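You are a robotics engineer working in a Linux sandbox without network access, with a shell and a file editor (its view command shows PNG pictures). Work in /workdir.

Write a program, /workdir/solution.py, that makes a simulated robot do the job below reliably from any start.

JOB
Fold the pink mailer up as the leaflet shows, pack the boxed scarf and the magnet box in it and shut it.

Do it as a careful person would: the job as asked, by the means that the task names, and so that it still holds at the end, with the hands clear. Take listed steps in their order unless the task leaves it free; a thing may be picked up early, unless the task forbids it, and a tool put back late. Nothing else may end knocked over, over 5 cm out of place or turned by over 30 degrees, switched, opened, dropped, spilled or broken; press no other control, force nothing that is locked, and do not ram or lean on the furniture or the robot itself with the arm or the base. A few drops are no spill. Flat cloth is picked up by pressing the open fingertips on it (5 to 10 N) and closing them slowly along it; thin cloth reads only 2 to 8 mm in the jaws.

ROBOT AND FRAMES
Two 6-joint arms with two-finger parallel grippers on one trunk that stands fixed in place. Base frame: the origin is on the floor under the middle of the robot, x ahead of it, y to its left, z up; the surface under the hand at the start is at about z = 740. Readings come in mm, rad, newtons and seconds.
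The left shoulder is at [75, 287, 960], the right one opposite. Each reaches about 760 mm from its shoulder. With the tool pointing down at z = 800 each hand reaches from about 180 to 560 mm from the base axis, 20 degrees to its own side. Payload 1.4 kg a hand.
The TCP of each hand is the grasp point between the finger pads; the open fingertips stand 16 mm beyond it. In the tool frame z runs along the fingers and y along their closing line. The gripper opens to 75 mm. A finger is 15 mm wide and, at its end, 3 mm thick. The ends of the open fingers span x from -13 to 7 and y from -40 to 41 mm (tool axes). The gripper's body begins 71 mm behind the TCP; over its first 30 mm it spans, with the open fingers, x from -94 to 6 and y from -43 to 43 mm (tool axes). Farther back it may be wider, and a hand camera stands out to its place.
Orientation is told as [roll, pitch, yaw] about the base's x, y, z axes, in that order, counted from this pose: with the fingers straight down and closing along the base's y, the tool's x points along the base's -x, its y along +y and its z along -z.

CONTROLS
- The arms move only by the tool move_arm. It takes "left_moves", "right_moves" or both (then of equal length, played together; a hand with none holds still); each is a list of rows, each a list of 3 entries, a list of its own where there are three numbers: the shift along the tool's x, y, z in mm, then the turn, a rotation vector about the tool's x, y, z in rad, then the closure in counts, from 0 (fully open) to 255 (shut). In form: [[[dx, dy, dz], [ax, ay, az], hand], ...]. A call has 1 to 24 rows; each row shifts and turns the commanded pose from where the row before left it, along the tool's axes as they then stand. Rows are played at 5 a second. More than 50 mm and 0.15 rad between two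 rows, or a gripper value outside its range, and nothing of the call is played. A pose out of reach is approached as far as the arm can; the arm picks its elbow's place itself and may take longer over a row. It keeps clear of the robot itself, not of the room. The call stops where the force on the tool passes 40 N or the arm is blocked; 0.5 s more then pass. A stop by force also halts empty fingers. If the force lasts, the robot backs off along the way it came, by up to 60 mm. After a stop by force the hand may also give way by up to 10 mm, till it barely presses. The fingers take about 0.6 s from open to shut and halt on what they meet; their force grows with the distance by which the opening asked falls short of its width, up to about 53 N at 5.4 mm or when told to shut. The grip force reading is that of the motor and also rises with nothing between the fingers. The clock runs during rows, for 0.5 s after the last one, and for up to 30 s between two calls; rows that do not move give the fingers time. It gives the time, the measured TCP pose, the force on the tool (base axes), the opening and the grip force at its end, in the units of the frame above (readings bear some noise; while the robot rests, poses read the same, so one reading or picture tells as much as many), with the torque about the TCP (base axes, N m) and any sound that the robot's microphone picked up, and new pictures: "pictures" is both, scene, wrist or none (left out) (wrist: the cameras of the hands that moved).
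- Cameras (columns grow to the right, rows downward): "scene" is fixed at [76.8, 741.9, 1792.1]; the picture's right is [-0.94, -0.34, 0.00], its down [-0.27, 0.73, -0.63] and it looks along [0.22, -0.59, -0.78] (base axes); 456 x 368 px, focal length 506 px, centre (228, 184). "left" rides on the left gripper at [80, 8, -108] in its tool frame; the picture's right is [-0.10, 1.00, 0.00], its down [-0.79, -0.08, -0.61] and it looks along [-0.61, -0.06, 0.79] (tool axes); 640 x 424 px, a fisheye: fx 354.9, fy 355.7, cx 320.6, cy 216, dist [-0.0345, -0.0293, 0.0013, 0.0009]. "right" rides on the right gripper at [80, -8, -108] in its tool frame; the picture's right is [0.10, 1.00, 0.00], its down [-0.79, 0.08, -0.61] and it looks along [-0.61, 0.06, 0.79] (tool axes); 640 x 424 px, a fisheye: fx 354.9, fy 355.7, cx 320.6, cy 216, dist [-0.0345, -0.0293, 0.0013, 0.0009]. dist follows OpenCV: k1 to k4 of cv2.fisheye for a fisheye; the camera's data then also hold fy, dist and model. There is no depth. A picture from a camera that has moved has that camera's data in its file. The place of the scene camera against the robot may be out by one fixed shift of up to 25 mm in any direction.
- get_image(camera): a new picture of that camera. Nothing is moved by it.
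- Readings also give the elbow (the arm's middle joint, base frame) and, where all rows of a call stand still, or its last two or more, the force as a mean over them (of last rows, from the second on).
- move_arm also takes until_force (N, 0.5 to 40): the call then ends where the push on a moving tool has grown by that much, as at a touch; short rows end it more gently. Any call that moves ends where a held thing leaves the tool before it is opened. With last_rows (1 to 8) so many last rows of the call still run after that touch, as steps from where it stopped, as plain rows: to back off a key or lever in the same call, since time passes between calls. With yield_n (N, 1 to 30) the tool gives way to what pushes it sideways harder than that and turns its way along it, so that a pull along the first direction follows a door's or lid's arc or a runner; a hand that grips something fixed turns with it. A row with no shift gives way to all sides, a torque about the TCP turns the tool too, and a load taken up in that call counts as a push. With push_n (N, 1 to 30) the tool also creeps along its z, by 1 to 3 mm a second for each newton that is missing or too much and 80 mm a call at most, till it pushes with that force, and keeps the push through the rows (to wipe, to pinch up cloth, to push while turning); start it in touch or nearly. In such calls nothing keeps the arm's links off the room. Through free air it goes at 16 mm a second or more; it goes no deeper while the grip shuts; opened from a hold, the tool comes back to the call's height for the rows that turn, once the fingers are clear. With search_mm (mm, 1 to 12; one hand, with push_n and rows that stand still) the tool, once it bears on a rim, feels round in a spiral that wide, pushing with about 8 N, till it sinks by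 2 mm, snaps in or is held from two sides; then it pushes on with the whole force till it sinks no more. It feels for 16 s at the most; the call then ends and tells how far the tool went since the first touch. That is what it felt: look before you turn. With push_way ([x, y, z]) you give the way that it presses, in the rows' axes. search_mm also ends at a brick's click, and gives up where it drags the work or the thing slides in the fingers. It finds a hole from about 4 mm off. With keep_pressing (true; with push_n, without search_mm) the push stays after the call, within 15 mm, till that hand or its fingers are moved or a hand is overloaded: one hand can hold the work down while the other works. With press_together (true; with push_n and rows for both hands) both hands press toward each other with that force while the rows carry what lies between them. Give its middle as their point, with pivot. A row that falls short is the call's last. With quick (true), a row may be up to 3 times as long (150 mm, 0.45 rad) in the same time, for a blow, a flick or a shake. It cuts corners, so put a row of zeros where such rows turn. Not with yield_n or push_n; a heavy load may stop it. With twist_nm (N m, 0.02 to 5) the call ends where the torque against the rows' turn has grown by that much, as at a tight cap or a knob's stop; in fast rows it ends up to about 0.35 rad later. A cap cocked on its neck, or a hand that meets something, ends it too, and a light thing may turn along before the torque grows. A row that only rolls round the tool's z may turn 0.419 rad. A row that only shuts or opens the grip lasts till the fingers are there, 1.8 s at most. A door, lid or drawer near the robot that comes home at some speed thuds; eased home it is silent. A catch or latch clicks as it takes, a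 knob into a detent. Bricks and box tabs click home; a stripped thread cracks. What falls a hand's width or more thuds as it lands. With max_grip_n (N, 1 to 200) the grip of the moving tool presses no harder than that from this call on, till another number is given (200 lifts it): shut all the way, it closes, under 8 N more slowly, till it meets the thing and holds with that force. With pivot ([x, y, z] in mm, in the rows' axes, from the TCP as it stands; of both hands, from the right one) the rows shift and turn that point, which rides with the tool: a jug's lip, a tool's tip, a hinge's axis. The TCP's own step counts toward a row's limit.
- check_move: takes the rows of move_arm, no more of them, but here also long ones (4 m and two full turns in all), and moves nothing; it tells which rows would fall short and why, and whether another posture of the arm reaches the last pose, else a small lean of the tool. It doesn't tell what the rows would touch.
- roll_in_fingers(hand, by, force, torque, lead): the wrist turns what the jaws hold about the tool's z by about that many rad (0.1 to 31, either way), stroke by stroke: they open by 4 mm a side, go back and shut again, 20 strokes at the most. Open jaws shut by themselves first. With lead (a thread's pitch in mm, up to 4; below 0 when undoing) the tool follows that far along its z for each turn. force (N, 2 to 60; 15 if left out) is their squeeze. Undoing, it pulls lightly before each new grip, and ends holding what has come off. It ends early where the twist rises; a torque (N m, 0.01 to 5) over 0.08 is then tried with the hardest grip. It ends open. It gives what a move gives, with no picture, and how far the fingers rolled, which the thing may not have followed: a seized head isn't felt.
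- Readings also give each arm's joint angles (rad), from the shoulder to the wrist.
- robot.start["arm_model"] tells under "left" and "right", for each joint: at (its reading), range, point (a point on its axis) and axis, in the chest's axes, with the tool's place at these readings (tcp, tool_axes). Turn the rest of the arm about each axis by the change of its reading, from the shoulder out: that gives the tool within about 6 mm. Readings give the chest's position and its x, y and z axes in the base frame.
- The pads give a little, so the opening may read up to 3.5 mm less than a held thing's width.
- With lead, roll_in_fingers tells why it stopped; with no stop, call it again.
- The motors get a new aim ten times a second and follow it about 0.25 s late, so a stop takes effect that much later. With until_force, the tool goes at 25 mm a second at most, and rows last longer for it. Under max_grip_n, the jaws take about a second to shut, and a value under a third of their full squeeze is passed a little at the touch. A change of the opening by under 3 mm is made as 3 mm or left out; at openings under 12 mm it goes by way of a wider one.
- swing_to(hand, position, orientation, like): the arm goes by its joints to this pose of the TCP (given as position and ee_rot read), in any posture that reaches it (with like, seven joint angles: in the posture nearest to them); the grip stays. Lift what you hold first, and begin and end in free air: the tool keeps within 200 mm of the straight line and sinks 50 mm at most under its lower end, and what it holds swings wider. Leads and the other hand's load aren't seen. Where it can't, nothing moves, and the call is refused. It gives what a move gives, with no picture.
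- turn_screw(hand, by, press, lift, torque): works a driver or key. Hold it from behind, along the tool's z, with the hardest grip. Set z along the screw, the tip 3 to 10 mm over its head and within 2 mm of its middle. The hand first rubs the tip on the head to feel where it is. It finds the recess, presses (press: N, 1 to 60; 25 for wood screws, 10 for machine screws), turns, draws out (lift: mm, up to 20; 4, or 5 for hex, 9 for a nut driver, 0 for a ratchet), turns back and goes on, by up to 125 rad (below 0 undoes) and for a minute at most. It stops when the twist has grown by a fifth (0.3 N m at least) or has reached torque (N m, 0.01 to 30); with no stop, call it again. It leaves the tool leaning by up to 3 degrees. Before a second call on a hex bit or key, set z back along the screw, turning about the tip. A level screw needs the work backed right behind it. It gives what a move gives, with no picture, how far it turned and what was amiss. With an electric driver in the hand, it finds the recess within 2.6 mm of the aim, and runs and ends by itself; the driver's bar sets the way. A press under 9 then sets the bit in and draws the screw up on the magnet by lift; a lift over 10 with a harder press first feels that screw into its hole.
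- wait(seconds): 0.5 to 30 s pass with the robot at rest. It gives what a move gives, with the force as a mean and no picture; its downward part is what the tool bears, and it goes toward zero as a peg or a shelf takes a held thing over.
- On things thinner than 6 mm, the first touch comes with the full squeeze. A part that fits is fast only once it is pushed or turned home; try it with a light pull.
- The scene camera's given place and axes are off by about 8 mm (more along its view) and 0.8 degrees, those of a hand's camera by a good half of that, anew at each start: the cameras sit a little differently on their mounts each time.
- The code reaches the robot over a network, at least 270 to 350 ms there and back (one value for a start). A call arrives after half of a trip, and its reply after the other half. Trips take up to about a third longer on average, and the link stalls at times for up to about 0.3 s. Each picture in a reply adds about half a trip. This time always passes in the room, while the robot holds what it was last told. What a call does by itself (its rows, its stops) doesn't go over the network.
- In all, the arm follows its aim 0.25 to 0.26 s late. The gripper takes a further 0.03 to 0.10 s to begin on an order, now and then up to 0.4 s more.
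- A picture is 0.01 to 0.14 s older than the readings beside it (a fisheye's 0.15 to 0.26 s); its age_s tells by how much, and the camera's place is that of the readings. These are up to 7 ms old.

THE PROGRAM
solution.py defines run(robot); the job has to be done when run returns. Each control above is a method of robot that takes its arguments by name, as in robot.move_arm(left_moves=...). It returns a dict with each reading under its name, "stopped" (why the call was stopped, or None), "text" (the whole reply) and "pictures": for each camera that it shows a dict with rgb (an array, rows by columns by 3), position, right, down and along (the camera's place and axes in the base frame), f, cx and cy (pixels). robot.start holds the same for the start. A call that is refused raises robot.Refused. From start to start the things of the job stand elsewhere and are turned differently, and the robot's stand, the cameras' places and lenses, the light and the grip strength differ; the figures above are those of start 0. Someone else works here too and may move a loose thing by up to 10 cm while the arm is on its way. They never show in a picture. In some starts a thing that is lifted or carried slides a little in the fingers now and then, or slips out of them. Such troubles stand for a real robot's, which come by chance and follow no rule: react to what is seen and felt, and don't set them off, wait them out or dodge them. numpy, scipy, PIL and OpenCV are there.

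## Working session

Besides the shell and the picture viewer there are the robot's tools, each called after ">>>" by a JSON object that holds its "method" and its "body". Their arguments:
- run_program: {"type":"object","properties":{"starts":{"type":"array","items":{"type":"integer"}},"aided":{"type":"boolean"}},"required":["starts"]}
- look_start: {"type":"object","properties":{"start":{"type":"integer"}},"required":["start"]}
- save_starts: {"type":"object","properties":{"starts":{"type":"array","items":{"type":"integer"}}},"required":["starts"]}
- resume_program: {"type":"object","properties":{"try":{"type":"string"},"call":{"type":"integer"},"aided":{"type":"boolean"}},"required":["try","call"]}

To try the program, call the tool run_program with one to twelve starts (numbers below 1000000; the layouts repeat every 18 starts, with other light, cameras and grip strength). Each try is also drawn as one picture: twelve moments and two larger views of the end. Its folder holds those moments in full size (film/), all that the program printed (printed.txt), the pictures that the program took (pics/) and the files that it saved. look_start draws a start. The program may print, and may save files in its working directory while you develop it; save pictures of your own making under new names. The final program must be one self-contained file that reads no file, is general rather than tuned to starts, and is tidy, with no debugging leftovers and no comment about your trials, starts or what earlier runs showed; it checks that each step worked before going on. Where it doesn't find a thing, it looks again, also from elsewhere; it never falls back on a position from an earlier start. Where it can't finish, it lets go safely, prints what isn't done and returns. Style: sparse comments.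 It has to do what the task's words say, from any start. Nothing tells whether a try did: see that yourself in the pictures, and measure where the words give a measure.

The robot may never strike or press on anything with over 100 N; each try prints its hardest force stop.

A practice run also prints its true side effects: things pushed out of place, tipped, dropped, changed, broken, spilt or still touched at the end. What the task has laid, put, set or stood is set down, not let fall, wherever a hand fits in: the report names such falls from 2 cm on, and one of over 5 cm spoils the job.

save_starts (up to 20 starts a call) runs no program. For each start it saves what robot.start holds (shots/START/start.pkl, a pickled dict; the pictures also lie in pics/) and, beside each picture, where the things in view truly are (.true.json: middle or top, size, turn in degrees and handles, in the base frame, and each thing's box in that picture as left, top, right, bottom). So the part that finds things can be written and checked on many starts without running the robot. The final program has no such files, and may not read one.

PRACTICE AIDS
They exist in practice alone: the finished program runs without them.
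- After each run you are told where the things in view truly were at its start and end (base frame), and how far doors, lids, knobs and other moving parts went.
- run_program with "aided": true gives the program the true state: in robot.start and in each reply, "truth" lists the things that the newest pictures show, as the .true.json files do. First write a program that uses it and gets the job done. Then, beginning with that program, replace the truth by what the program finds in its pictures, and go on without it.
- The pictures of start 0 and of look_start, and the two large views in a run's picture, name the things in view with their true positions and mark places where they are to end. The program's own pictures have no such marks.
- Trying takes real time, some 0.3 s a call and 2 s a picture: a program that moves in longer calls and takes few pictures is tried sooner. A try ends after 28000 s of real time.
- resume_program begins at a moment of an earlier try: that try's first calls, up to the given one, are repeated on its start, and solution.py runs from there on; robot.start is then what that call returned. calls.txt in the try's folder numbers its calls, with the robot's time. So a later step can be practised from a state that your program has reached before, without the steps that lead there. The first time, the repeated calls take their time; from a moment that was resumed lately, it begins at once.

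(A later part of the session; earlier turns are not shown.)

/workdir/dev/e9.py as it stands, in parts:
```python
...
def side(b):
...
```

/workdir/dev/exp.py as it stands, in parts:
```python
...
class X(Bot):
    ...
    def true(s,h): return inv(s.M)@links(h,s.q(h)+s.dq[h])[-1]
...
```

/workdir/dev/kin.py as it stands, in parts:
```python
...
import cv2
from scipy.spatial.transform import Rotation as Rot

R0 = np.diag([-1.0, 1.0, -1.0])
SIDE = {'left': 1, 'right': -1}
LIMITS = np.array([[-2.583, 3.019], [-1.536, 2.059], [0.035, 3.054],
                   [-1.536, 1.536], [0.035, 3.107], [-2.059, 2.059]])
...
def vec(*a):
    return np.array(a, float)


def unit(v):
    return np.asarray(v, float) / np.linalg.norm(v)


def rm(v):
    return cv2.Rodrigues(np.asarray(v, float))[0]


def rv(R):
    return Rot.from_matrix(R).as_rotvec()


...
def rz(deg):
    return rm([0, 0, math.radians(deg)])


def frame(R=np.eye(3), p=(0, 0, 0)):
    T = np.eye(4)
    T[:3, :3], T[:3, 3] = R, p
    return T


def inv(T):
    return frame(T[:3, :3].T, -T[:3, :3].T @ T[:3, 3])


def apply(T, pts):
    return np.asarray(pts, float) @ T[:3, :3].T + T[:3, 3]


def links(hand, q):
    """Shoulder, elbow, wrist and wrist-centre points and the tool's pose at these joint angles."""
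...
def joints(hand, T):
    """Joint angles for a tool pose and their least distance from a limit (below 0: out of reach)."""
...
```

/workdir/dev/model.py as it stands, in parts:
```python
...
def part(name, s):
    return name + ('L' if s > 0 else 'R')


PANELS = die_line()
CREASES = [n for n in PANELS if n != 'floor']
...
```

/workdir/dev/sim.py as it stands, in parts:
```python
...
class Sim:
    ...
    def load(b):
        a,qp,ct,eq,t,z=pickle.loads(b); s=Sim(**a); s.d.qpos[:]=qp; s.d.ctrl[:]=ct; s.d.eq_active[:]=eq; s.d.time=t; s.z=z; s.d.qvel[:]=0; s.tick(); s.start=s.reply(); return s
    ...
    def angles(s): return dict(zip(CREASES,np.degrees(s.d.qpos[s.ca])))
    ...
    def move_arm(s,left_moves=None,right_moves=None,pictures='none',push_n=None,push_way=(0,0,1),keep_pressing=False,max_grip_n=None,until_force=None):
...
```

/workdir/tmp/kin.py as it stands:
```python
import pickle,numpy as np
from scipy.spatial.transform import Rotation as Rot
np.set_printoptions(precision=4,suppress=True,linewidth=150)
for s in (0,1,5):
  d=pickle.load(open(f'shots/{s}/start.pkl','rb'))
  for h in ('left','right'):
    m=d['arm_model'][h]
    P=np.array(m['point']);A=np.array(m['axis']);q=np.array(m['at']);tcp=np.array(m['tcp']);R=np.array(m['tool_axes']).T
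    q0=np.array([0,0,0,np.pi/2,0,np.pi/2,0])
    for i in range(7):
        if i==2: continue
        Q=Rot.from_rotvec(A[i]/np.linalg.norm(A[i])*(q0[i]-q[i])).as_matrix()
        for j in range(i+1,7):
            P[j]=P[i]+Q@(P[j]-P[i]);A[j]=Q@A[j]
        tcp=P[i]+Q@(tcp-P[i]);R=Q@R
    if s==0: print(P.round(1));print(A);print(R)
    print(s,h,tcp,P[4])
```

View /workdir/tmp/a.png

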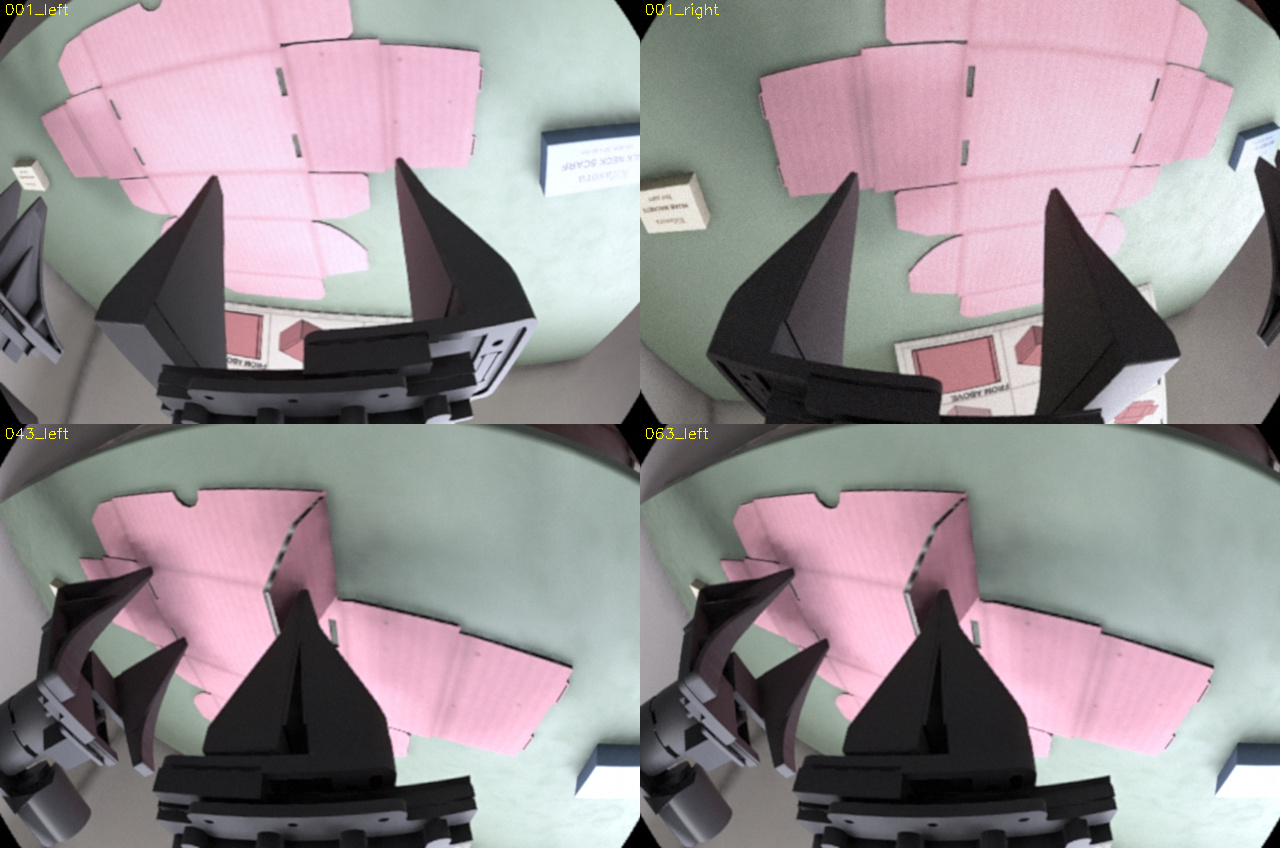

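```bash
cd /workdir && cat runs/012_start1/out.txt | sed -n 9,60p | cut -c1-170; ls runs/012_start1; cat runs/012_start1/printed.txt | head
```

```text
    truth {} ([431.0, 20.0, 741.0], -90.0, 0)
  look 2 right 315 319 tip [ -32.3 -115.5  109.4] was [ -33.3 -112.9  110.7] dq [-0.7  0.5 -0.3  0.4 -0.5  0.5]
3 left t 9.3 p [333.8 247.1 949.4] err [ 3.8 -2.9 -0.6] [-0.6 -0.1  0.7] F [-1.4, -1.0, -1.8] o 0.0
4 right t 12.9 p [446.5 -48.4 846.3] err [ 1.7 -0.5  1.1] [-0.4 -0.2 -1.8] F [-6.0, -2.3, 0.7] o 75.0
5 right t 14.8 p [444.8 -50.5 774. ] err [-0.3 -2.8  0.6] [-0.8  0.3 -0.6] F [0.6, 0.0, 1.9] o 75.0
    truth {} ([431.0, 20.0, 741.0], -90.0, 0)
  look 6 right 274 289 tip [ 11.8 -66.   19.1] was [ 14.6 -67.9  18.6] dq [-0.4  0.3 -0.1  0.6 -0.6  0.5]
7 right t 16.7 p [448.3 -49.1 763.1] err [ 0.1 -2.2  0.9] [-0.5  0.2 -0.5] F [-1.6, 0.2, 2.0] o 75.0
8 right t 19.1 p [450.2 -41.1 755.8] err [0. 0. 0.] [0. 0. 0.] F [-1.8, -7.6, 24.5] o 75.0
    truth {'outerL': 0.7} ([435.0, 26.0, 741.0], -90.0, 0)
  look 9 right 238 251 tip [ 16.  -63.4   5.9] was [ 13.1 -61.7   1.4] dq [-0.8 -0.1 -0.4  1.1 -1.1  0.1]
10 left t 23.5 p [344.1 100.4 809.4] err [-2.7  5.6  1.2] [0.8 0.8 1.8] F [0.7, -0.7, 2.8] o 75.0
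11 left t 25.1 p [348.9  95.  771.5] err [0.1 0.1 0.5] [0.6 0.  0.7] F [0.0, 1.2, 2.7] o 75.0
    truth {'outerL': 0.7} ([436.0, 27.0, 741.0], -90.0, 0)
  look 12 left 149 158 tip [-84.6  57.2  19.8] was [-85.2  62.1  21.3] dq [ 1.4 -1.4  2.2 -4.3  0.9  1.1]
13 left t 27.4 p [349.9 101.6 763.9] err [-1.   1.1  1.1] [0.5 0.  0.6] F [-0.7, -0.1, 3.0] o 75.0
14 left t 28.9 p [349.9 101.4 758.5] err [-3.1  1.9 -0.7] [0.6 0.3 0.4] F [-5.9, 2.4, 4.3] o 75.0
15 left t 30.7 p [350.1 101.5 758.5] err [0. 0. 0.] [0. 0. 0.] F [-4.2, 1.8, 2.5] o 75.0
    truth {'outerL': 0.7} ([436.0, 27.0, 741.0], -90.0, 0)
  look 16 left 158 163 tip [-84.9  62.2   7.1] was [-83.4  63.7   7. ] dq [ 1.7 -1.4  2.2 -4.2  0.9  1.1]
tips [-48.2  56.5  12.1] [-121.6   68.     2.1]
17 left t 33.5 p [358.7 101.9 757.3] err [0. 0. 0.] [0. 0. 0.] F [-6.5, 1.8, 3.8] o 75.0
18 left t 35.9 p [376.5  98.2 779.4] err [ 2.4 -3.3 -2.6] [-0.7 -0.3 -0. ] F [-0.9, 0.1, -3.7] o 75.0
    truth {'front': 1.0} ([438.0, 29.0, 741.0], -91.0, 0)
    lift 21 tip [-61.2  55.   27.8] F [-0.9, 0.1, -3.7]
20 left t 39.5 p [393.9  99.  804.4] err [ 1.6 -2.5 -2.7] [-0.4 -0.4 -0. ] F [-0.8, 0.4, -2.9] o 75.0
    truth {'front': 1.0} ([438.0, 30.0, 741.0], -91.0, 0)
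    lift 51 tip [-43.5  54.7  52.4] F [-0.8, 0.4, -2.9]
22 left t 41.5 p [349.4 105.5 819.6] err [ 0.  -1.1 -2.2] [-0.5  0.1 -0.9] F [4.9, -0.7, -2.4] o 75.0
    truth {'front': 1.0} ([438.0, 30.0, 741.0], -91.0, 0)
  look 23 left 159 164 tip [-87.5  63.2  67.4] was [-88.4  61.6  66.7] dq [ 1.3 -1.5  2.2 -3.9  0.5  0.2]
24 left t 43.1 p [350.8 102.6 809.6] err [ 0.3 -2.4  0.8] [-0.4  0.2 -1. ] F [-0.8, 1.7, 1.0] o 75.0
25 left t 44.8 p [353.8 101.6 772.4] err [ 1.3 -3.4  0.6] [-0.4 -0.3 -0.7] F [-0.1, -0.7, 3.4] o 75.0
    truth {'front': 1.0} ([438.0, 30.0, 741.0], -91.0, 0)
  look 26 left 137 144 tip [-83.4  59.   21.3] was [-83.   59.3  21.6] dq [ 1.4 -1.5  2.2 -3.9  0.5  0.2]
27 left t 46.8 p [353.6 106.  763.8] err [ 0.1 -2.7  1.5] [-0.4  0.  -0.8] F [-3.4, 0.8, 2.5] o 75.0
28 left t 48.2 p [356.3 106.5 759.9] err [ 0.7 -1.5  1.6] [-0.5 -0.1 -0.5] F [-0.7, -0.4, 3.1] o 75.0
29 left t 50.0 p [355.9 106.7 758.7] err [0. 0. 0.] [0. 0. 0.] F [-0.7, 0.0, 5.0] o 75.0
    truth {'front': 1.0} ([438.0, 30.0, 741.0], -91.0, 0)
  look 30 left 186 193 tip [-81.5  63.9   7.5] was [-81.3  64.2   7.8] dq [ 1.5 -1.4  2.2 -3.9  0.6  0.1]
tips [-44.8  58.5  12.9] [-118.2   69.4    2.1]
31 left t 52.6 p [363.2 108.6 756.7] err [0. 0. 0.] [0. 0. 0.] F [-9.8, 1.7, 3.5] o 75.0
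32 left t 55.1 p [385.9 105.1 779.6] err [ 0.  -1.1 -2.6] [-0.2 -0.6  0.4] F [-0.9, -0.7, -3.1] o 75.0
    truth {} ([442.0, 33.0, 741.0], -92.0, 0)
    lift 21 tip [-56.   58.1  28.3] F [-0.9, -0.7, -3.1]
34 left t 58.6 p [406.  104.6 806.5] err [ 1.9 -1.3 -0.8] [-0.2 -0.9  0.3] F [-3.6, 0.8, -0.6] o 75.0
    truth {} ([442.0, 33.0, 741.0], -92.0, 0)
    lift 51 tip [-35.5  57.8  54.9] F [-3.6, 0.8, -0.6]
36 left t 60.6 p [352.3 110.6 820.7] err [-1.7  0.4 -1. ] [ 0.2  0.  -0.4] F [5.1, -1.9, -1.3] o 75.0
    truth {} ([442.0, 33.0, 741.0], -92.0, 0)
  look 37 left 166 173 tip [-90.4  63.1  68.7] was [-90.1  63.2  67.8] dq [ 1.5 -1.6  2.3 -4.   0.7  1.2]
calls.txt
film
film.png
fit002l.jpg
fit002r.jpg
fit006r.jpg
fit009r.jpg
fit012l.jpg
fit016l.jpg
fit023l.jpg
fit026l.jpg
fit030l.jpg
fit037l.jpg
log.pkl
out.txt
pics
printed.txt
solution.py
```

```bash
cd /workdir && mkdir -p dev/old && mv dev/e[0-9]*.py dev/base0.py dev/y.py dev/old/ && cat > dev/rig.py <<'EOF'


TIP = vec(3, 0, 14.5)
UP = vec(0, 0, 1)
MIRROR = np.diag([1.0, -1.0, 1.0, 1.0])


class Trouble(Exception):
    pass


def cs(deg):
    return math.cos(math.radians(deg)), math.sin(math.radians(deg))


def tool(point, z, x, at=TIP):
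    z = unit(z)
    x = unit(x - z * (z @ x))
    R = np.c_[x, np.cross(z, x), z]
    return frame(R, np.asarray(point, float) - R @ at)


def pose(point, ahead, inward, camera, at=TIP):
    """The tool with its point `at` here, the fingers tipped ahead and inward, the camera on this bearing."""
    z = vec(math.tan(math.radians(ahead)), -math.tan(math.radians(inward)), -1)
    return tool(point, z, vec(*cs(camera), 0), at)


def shifted(T, by):
    return frame(T[:3, :3], T[:3, 3] + by)


def between(A, B, step, turn=0.12):
    w, d = rv(A[:3, :3].T @ B[:3, :3]), B[:3, 3] - A[:3, 3]
    n = max(1, math.ceil(np.linalg.norm(d) / step), math.ceil(np.linalg.norm(w) / turn))
    return [frame(A[:3, :3] @ rm(w * k / n), A[:3, 3] + d * k / n) for k in range(1, n + 1)]


def closure(opening):
    return int(round(255 * (1 - min(max(opening, 0), 75) / 75)))


class Arm:
    """Poses are in the mailer's frame, mirrored for the right arm so that +y is the arm's own side."""

    def __init__(self, rig, name):
        self.rig, self.name, self.s = rig, name, SIDE[name]
        self.offset = np.zeros(6)
        self.sag = np.zeros(6)
        self.lens = None
        self.seen = False
        self.aim = self.read()
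        self.grip = closure(self.opening)

    @property
    def opening(self):
        return self.rig.last[self.name + '_opening']

    @property
    def other(self):
        return self.rig.right if self.s > 0 else self.rig.left

    def angle(self, name):
        return self.rig.angles[name if name in PANELS else part(name, self.s)]

    def own(self, T):
        return T if self.s > 0 else MIRROR @ T @ MIRROR

    def read(self):
        last = self.rig.last
        return frame(Rot.from_euler('xyz', last[self.name + '_ee_rot']).as_matrix() @ R0, last[self.name + '_position'])

    def q(self):
        return joints(self.name, self.read())[0]

    def in_base(self):
        return links(self.name, self.q() + self.offset)[-1]

    def pose(self):
        return self.own(inv(self.rig.mailer) @ self.in_base())

    def tip(self, at=TIP):
        return apply(self.pose(), at)

    def solve(self, T):
        return joints(self.name, self.rig.mailer @ self.own(T))[0] - self.offset

    def slack(self, T):
        U = self.rig.mailer @ self.own(T)
        return min(joints(self.name, U)[1], joints(self.name, links(self.name, self.solve(T))[-1])[1])

    def route(self, poses, step):
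        out, A = [], self.aim
        for T in poses:
            if self.slack(T) < -0.03:
                raise Trouble(f'the {self.name} arm does not reach {T[:3, 3].round()}')
            q = np.clip(self.solve(T) + self.sag, LIMITS[:, 0] + .01, LIMITS[:, 1] - .01)
            B = links(self.name, q)[-1]
            leg = between(A, B, step)
            if min(joints(self.name, U)[1] for U in leg) < 0:
                q0, leg = joints(self.name, A)[0], [A]
                for t in np.linspace(0, 1, 2 + int(abs(q - q0).max() / .08))[1:]:
                    leg += between(leg[-1], links(self.name, q0 + t * (q - q0))[-1], step)
                leg = leg[1:]
            out.append(leg)
            A = B
        return out

    def go(self, *poses, **how):
        return self.rig.go({self: poses}, **how)

    def settle(self, T, tries=2, near=1.2, **how):
        """Come to rest at T, making up for sag and friction."""
        self.go(T, still=2, **how)
        for _ in range(tries):
            if np.linalg.norm(self.tip() - apply(T, TIP)) < near:
                break
            self.sag = np.clip(self.sag + 0.9 * (self.solve(T) - self.q()), -.06, .06)
            self.go(T, still=2)

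    def set_grip(self, opening, rows=2, **how):
        self.grip = closure(opening)
        return self.rig.play({self: [(self.aim, self.grip)] * rows}, **how)

    def press(self, force, by=(0, 0, 0), rows=6, **how):
        """Push on what lies below with this force while sliding by so much."""
        way = self.in_base()[:3, :3].T @ -UP
        by = self.rig.mailer[:3, :3] @ (vec(1, self.s, 1) * by)
        path = [(shifted(self.aim, by * (k + 1) / rows), self.grip) for k in range(rows)]
        return self.rig.play({self: path}, push_n=force, push_way=way.tolist(), **how)

    def rise(self, by):
        self.sag = np.zeros(6)
        self.aim = self.read()
        T = self.pose()
        self.go(shifted(T, UP * min(by, 12)), shifted(T, UP * by), step=20)


class Rig:
    def __init__(self, robot):
        self.robot, self.last = robot, robot.start
        self.mailer = np.eye(4)
        self.angles = dict.fromkeys(CREASES, 0.0)
        self.left, self.right = Arm(self, 'left'), Arm(self, 'right')
        self.arms = (self.left, self.right)
        self.heard = ''

    def go(self, targets, step=30, opening=None, still=0, **how):
        """Take each arm through its poses; opening is one number or one for each pose."""
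        legs = {arm: arm.route(poses, step) for arm, poses in targets.items()}
        paths = {}
        for arm, route in legs.items():
            grips = [arm.grip] * len(route) if opening is None else \
                [closure(o) for o in np.broadcast_to(opening, len(route))]
            paths[arm], before = [], arm.grip
            for leg, grip in zip(route, grips):
                paths[arm] += [(T, round(before + (grip - before) * (k + 1) / len(leg))) for k, T in enumerate(leg)]
                before = grip
        n = max(map(len, paths.values())) + still
        return self.play({arm: p + p[-1:] * (n - len(p)) for arm, p in paths.items()}, **how)

    def play(self, paths, **how):
        """Send the rows; False if the robot cut them short."""
        n = len(next(iter(paths.values())))
        for first in range(0, n, 24):
            rows = {}
            for arm, path in paths.items():
                rows[arm.name + '_moves'] = moves = []
                for T, grip in path[first:first + 24]:
                    d = inv(arm.aim) @ T
                    moves.append([d[:3, 3].tolist(), rv(d[:3, :3]).tolist(), int(grip)])
                    arm.aim, arm.grip = T, grip
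            self.last = self.robot.move_arm(**rows, pictures='none', **how)
            text = self.last['text']
            self.heard += ' '.join(line for line in text.split('\n') if 'sound' in line)
            short = bool(self.last['stopped']) or 'out of reach' in text or 'would meet' in text
            if short or 'push_n' in how:
                for arm in paths:
                    arm.aim = arm.read()
            if short:
                return False
        return True

    def fuse(self, arm, hand, drift):
        """Share what a picture told of the hand's place between the mailer's place and the arm's offsets."""
        M, q = self.mailer, arm.q()
        loose = np.radians(vec(.3, .5, .5, .9, .9, .9) if arm.seen else vec(2, 2, 2, 3, 3, 3))

        def place(x):
            return M @ frame(rz(x[2]), [x[0], x[1], 0])

        def misfit(x):
            offset = joints(arm.name, place(x) @ hand)[0] - q
            return np.r_[(offset - arm.offset) / loose, offset / .08, x / (drift * vec(1, 1, .35))]

        self.mailer = place(least_squares(misfit, np.zeros(3), diff_step=None).x)
        arm.offset = joints(arm.name, self.mailer @ hand)[0] - q
        arm.seen = True
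EOF
sed -i 's/^from scipy.spatial.transform import Rotation as Rot/from scipy.optimize import least_squares\nfrom scipy.spatial.transform import Rotation as Rot/' dev/kin.py
grep -h -o "sound[^\"]*" -r runs/*/out.txt | sort | uniq -c | head; grep -h "!" runs/*/out.txt runs/*/printed.txt | cut -c1-260 | sort | uniq -c | sort -rn | head -20
python - <<'EOF'
import json,glob
for i in range(18):
    T=json.load(open(f'/workdir/shots/{i}/pics/000_scene.true.json'))['things']
    print(i,[(t['name'][:6],t['centre'][:2],t['size'],t['yaw']) for t in T if t['name'] in('boxed scarf','magnet box')])
EOF
```

```text
     10    ! ['stops so far: 1, the hardest at 40 N']
      1    ! ['stops so far: 1, the hardest at 40 N', 'stopped in row 3 (left hand): the force on the tool passed its limit at 40 N (the readings are from after the stop); the commanded pose is now the measured one']
      1    ! ['stopped in row 8 (left hand): the force on the tool passed its limit at 40 N (the readings are from after the stop); the commanded pose is now the measured one']
      1    ! ['right hand out of reach, approached as far as the arm can: row 2 (row 2: the arm would meet the other arm; short by 8.0 mm and 0.0 rad)']
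      1    ! ['left hand out of reach, approached as far as the arm can: row 7 (row 7: the arm would meet the other arm; short by 3.0 mm and 0.0 rad)']
0 [('boxed ', [385.0, 270.0], [120.0, 54.0, 18.0], -118.0), ('magnet', [381.0, -399.0], [72.0, 46.0, 16.0], -89.0)]
1 [('boxed ', [508.0, 365.0], [120.0, 54.0, 18.0], -76.0), ('magnet', [501.0, -305.0], [72.0, 46.0, 16.0], -91.0)]
2 [('boxed ', [441.0, 331.0], [120.0, 54.0, 18.0], -101.0), ('magnet', [411.0, -353.0], [72.0, 46.0, 16.0], -110.0)]
3 [('boxed ', [455.0, 356.0], [120.0, 54.0, 18.0], -77.0), ('magnet', [462.0, -308.0], [72.0, 46.0, 16.0], -95.0)]
4 [('boxed ', [388.0, 288.0], [120.0, 54.0, 18.0], -112.0), ('magnet', [392.0, -403.0], [72.0, 46.0, 16.0], -87.0)]
5 [('boxed ', [502.0, 302.0], [120.0, 54.0, 18.0], -113.0), ('magnet', [461.0, -352.0], [72.0, 46.0, 16.0], -89.0)]
6 [('boxed ', [438.0, 378.0], [120.0, 54.0, 18.0], -111.0), ('magnet', [432.0, -300.0], [72.0, 46.0, 16.0], -95.0)]
7 [('boxed ', [431.0, 229.0], [120.0, 54.0, 18.0], -64.0), ('magnet', [430.0, -450.0], [72.0, 46.0, 16.0], -90.0)]
8 [('boxed ', [367.0, 272.0], [120.0, 54.0, 18.0], -107.0), ('magnet', [370.0, -406.0], [72.0, 46.0, 16.0], -70.0)]
9 [('boxed ', [460.0, 415.0], [120.0, 54.0, 18.0], -60.0), ('magnet', [408.0, -241.0], [72.0, 46.0, 16.0], -82.0)]
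10 [('boxed ', [496.0, 217.0], [120.0, 54.0, 18.0], -116.0), ('magnet', [499.0, -458.0], [72.0, 46.0, 16.0], -87.0)]
11 [('boxed ', [449.0, 257.0], [120.0, 54.0, 18.0], -114.0), ('magnet', [415.0, -402.0], [72.0, 46.0, 16.0], -79.0)]
12 [('boxed ', [518.0, 343.0], [120.0, 54.0, 18.0], -65.0), ('magnet', [527.0, -358.0], [72.0, 46.0, 16.0], -98.0)]
13 [('boxed ', [505.0, 341.0], [120.0, 54.0, 18.0], -107.0), ('magnet', [543.0, -303.0], [72.0, 46.0, 16.0], -86.0)]
14 [('boxed ', [527.0, 293.0], [120.0, 54.0, 18.0], -91.0), ('magnet', [529.0, -356.0], [72.0, 46.0, 16.0], -80.0)]
15 [('boxed ', [498.0, 335.0], [120.0, 54.0, 18.0], -117.0), ('magnet', [469.0, -305.0], [72.0, 46.0, 16.0], -101.0)]
16 [('boxed ', [524.0, 275.0], [120.0, 54.0, 18.0], -91.0), ('magnet', [534.0, -398.0], [72.0, 46.0, 16.0], -88.0)]
17 [('boxed ', [457.0, 341.0], [120.0, 54.0, 18.0], -82.0), ('magnet', [488.0, -309.0], [72.0, 46.0, 16.0], -91.0)]
```

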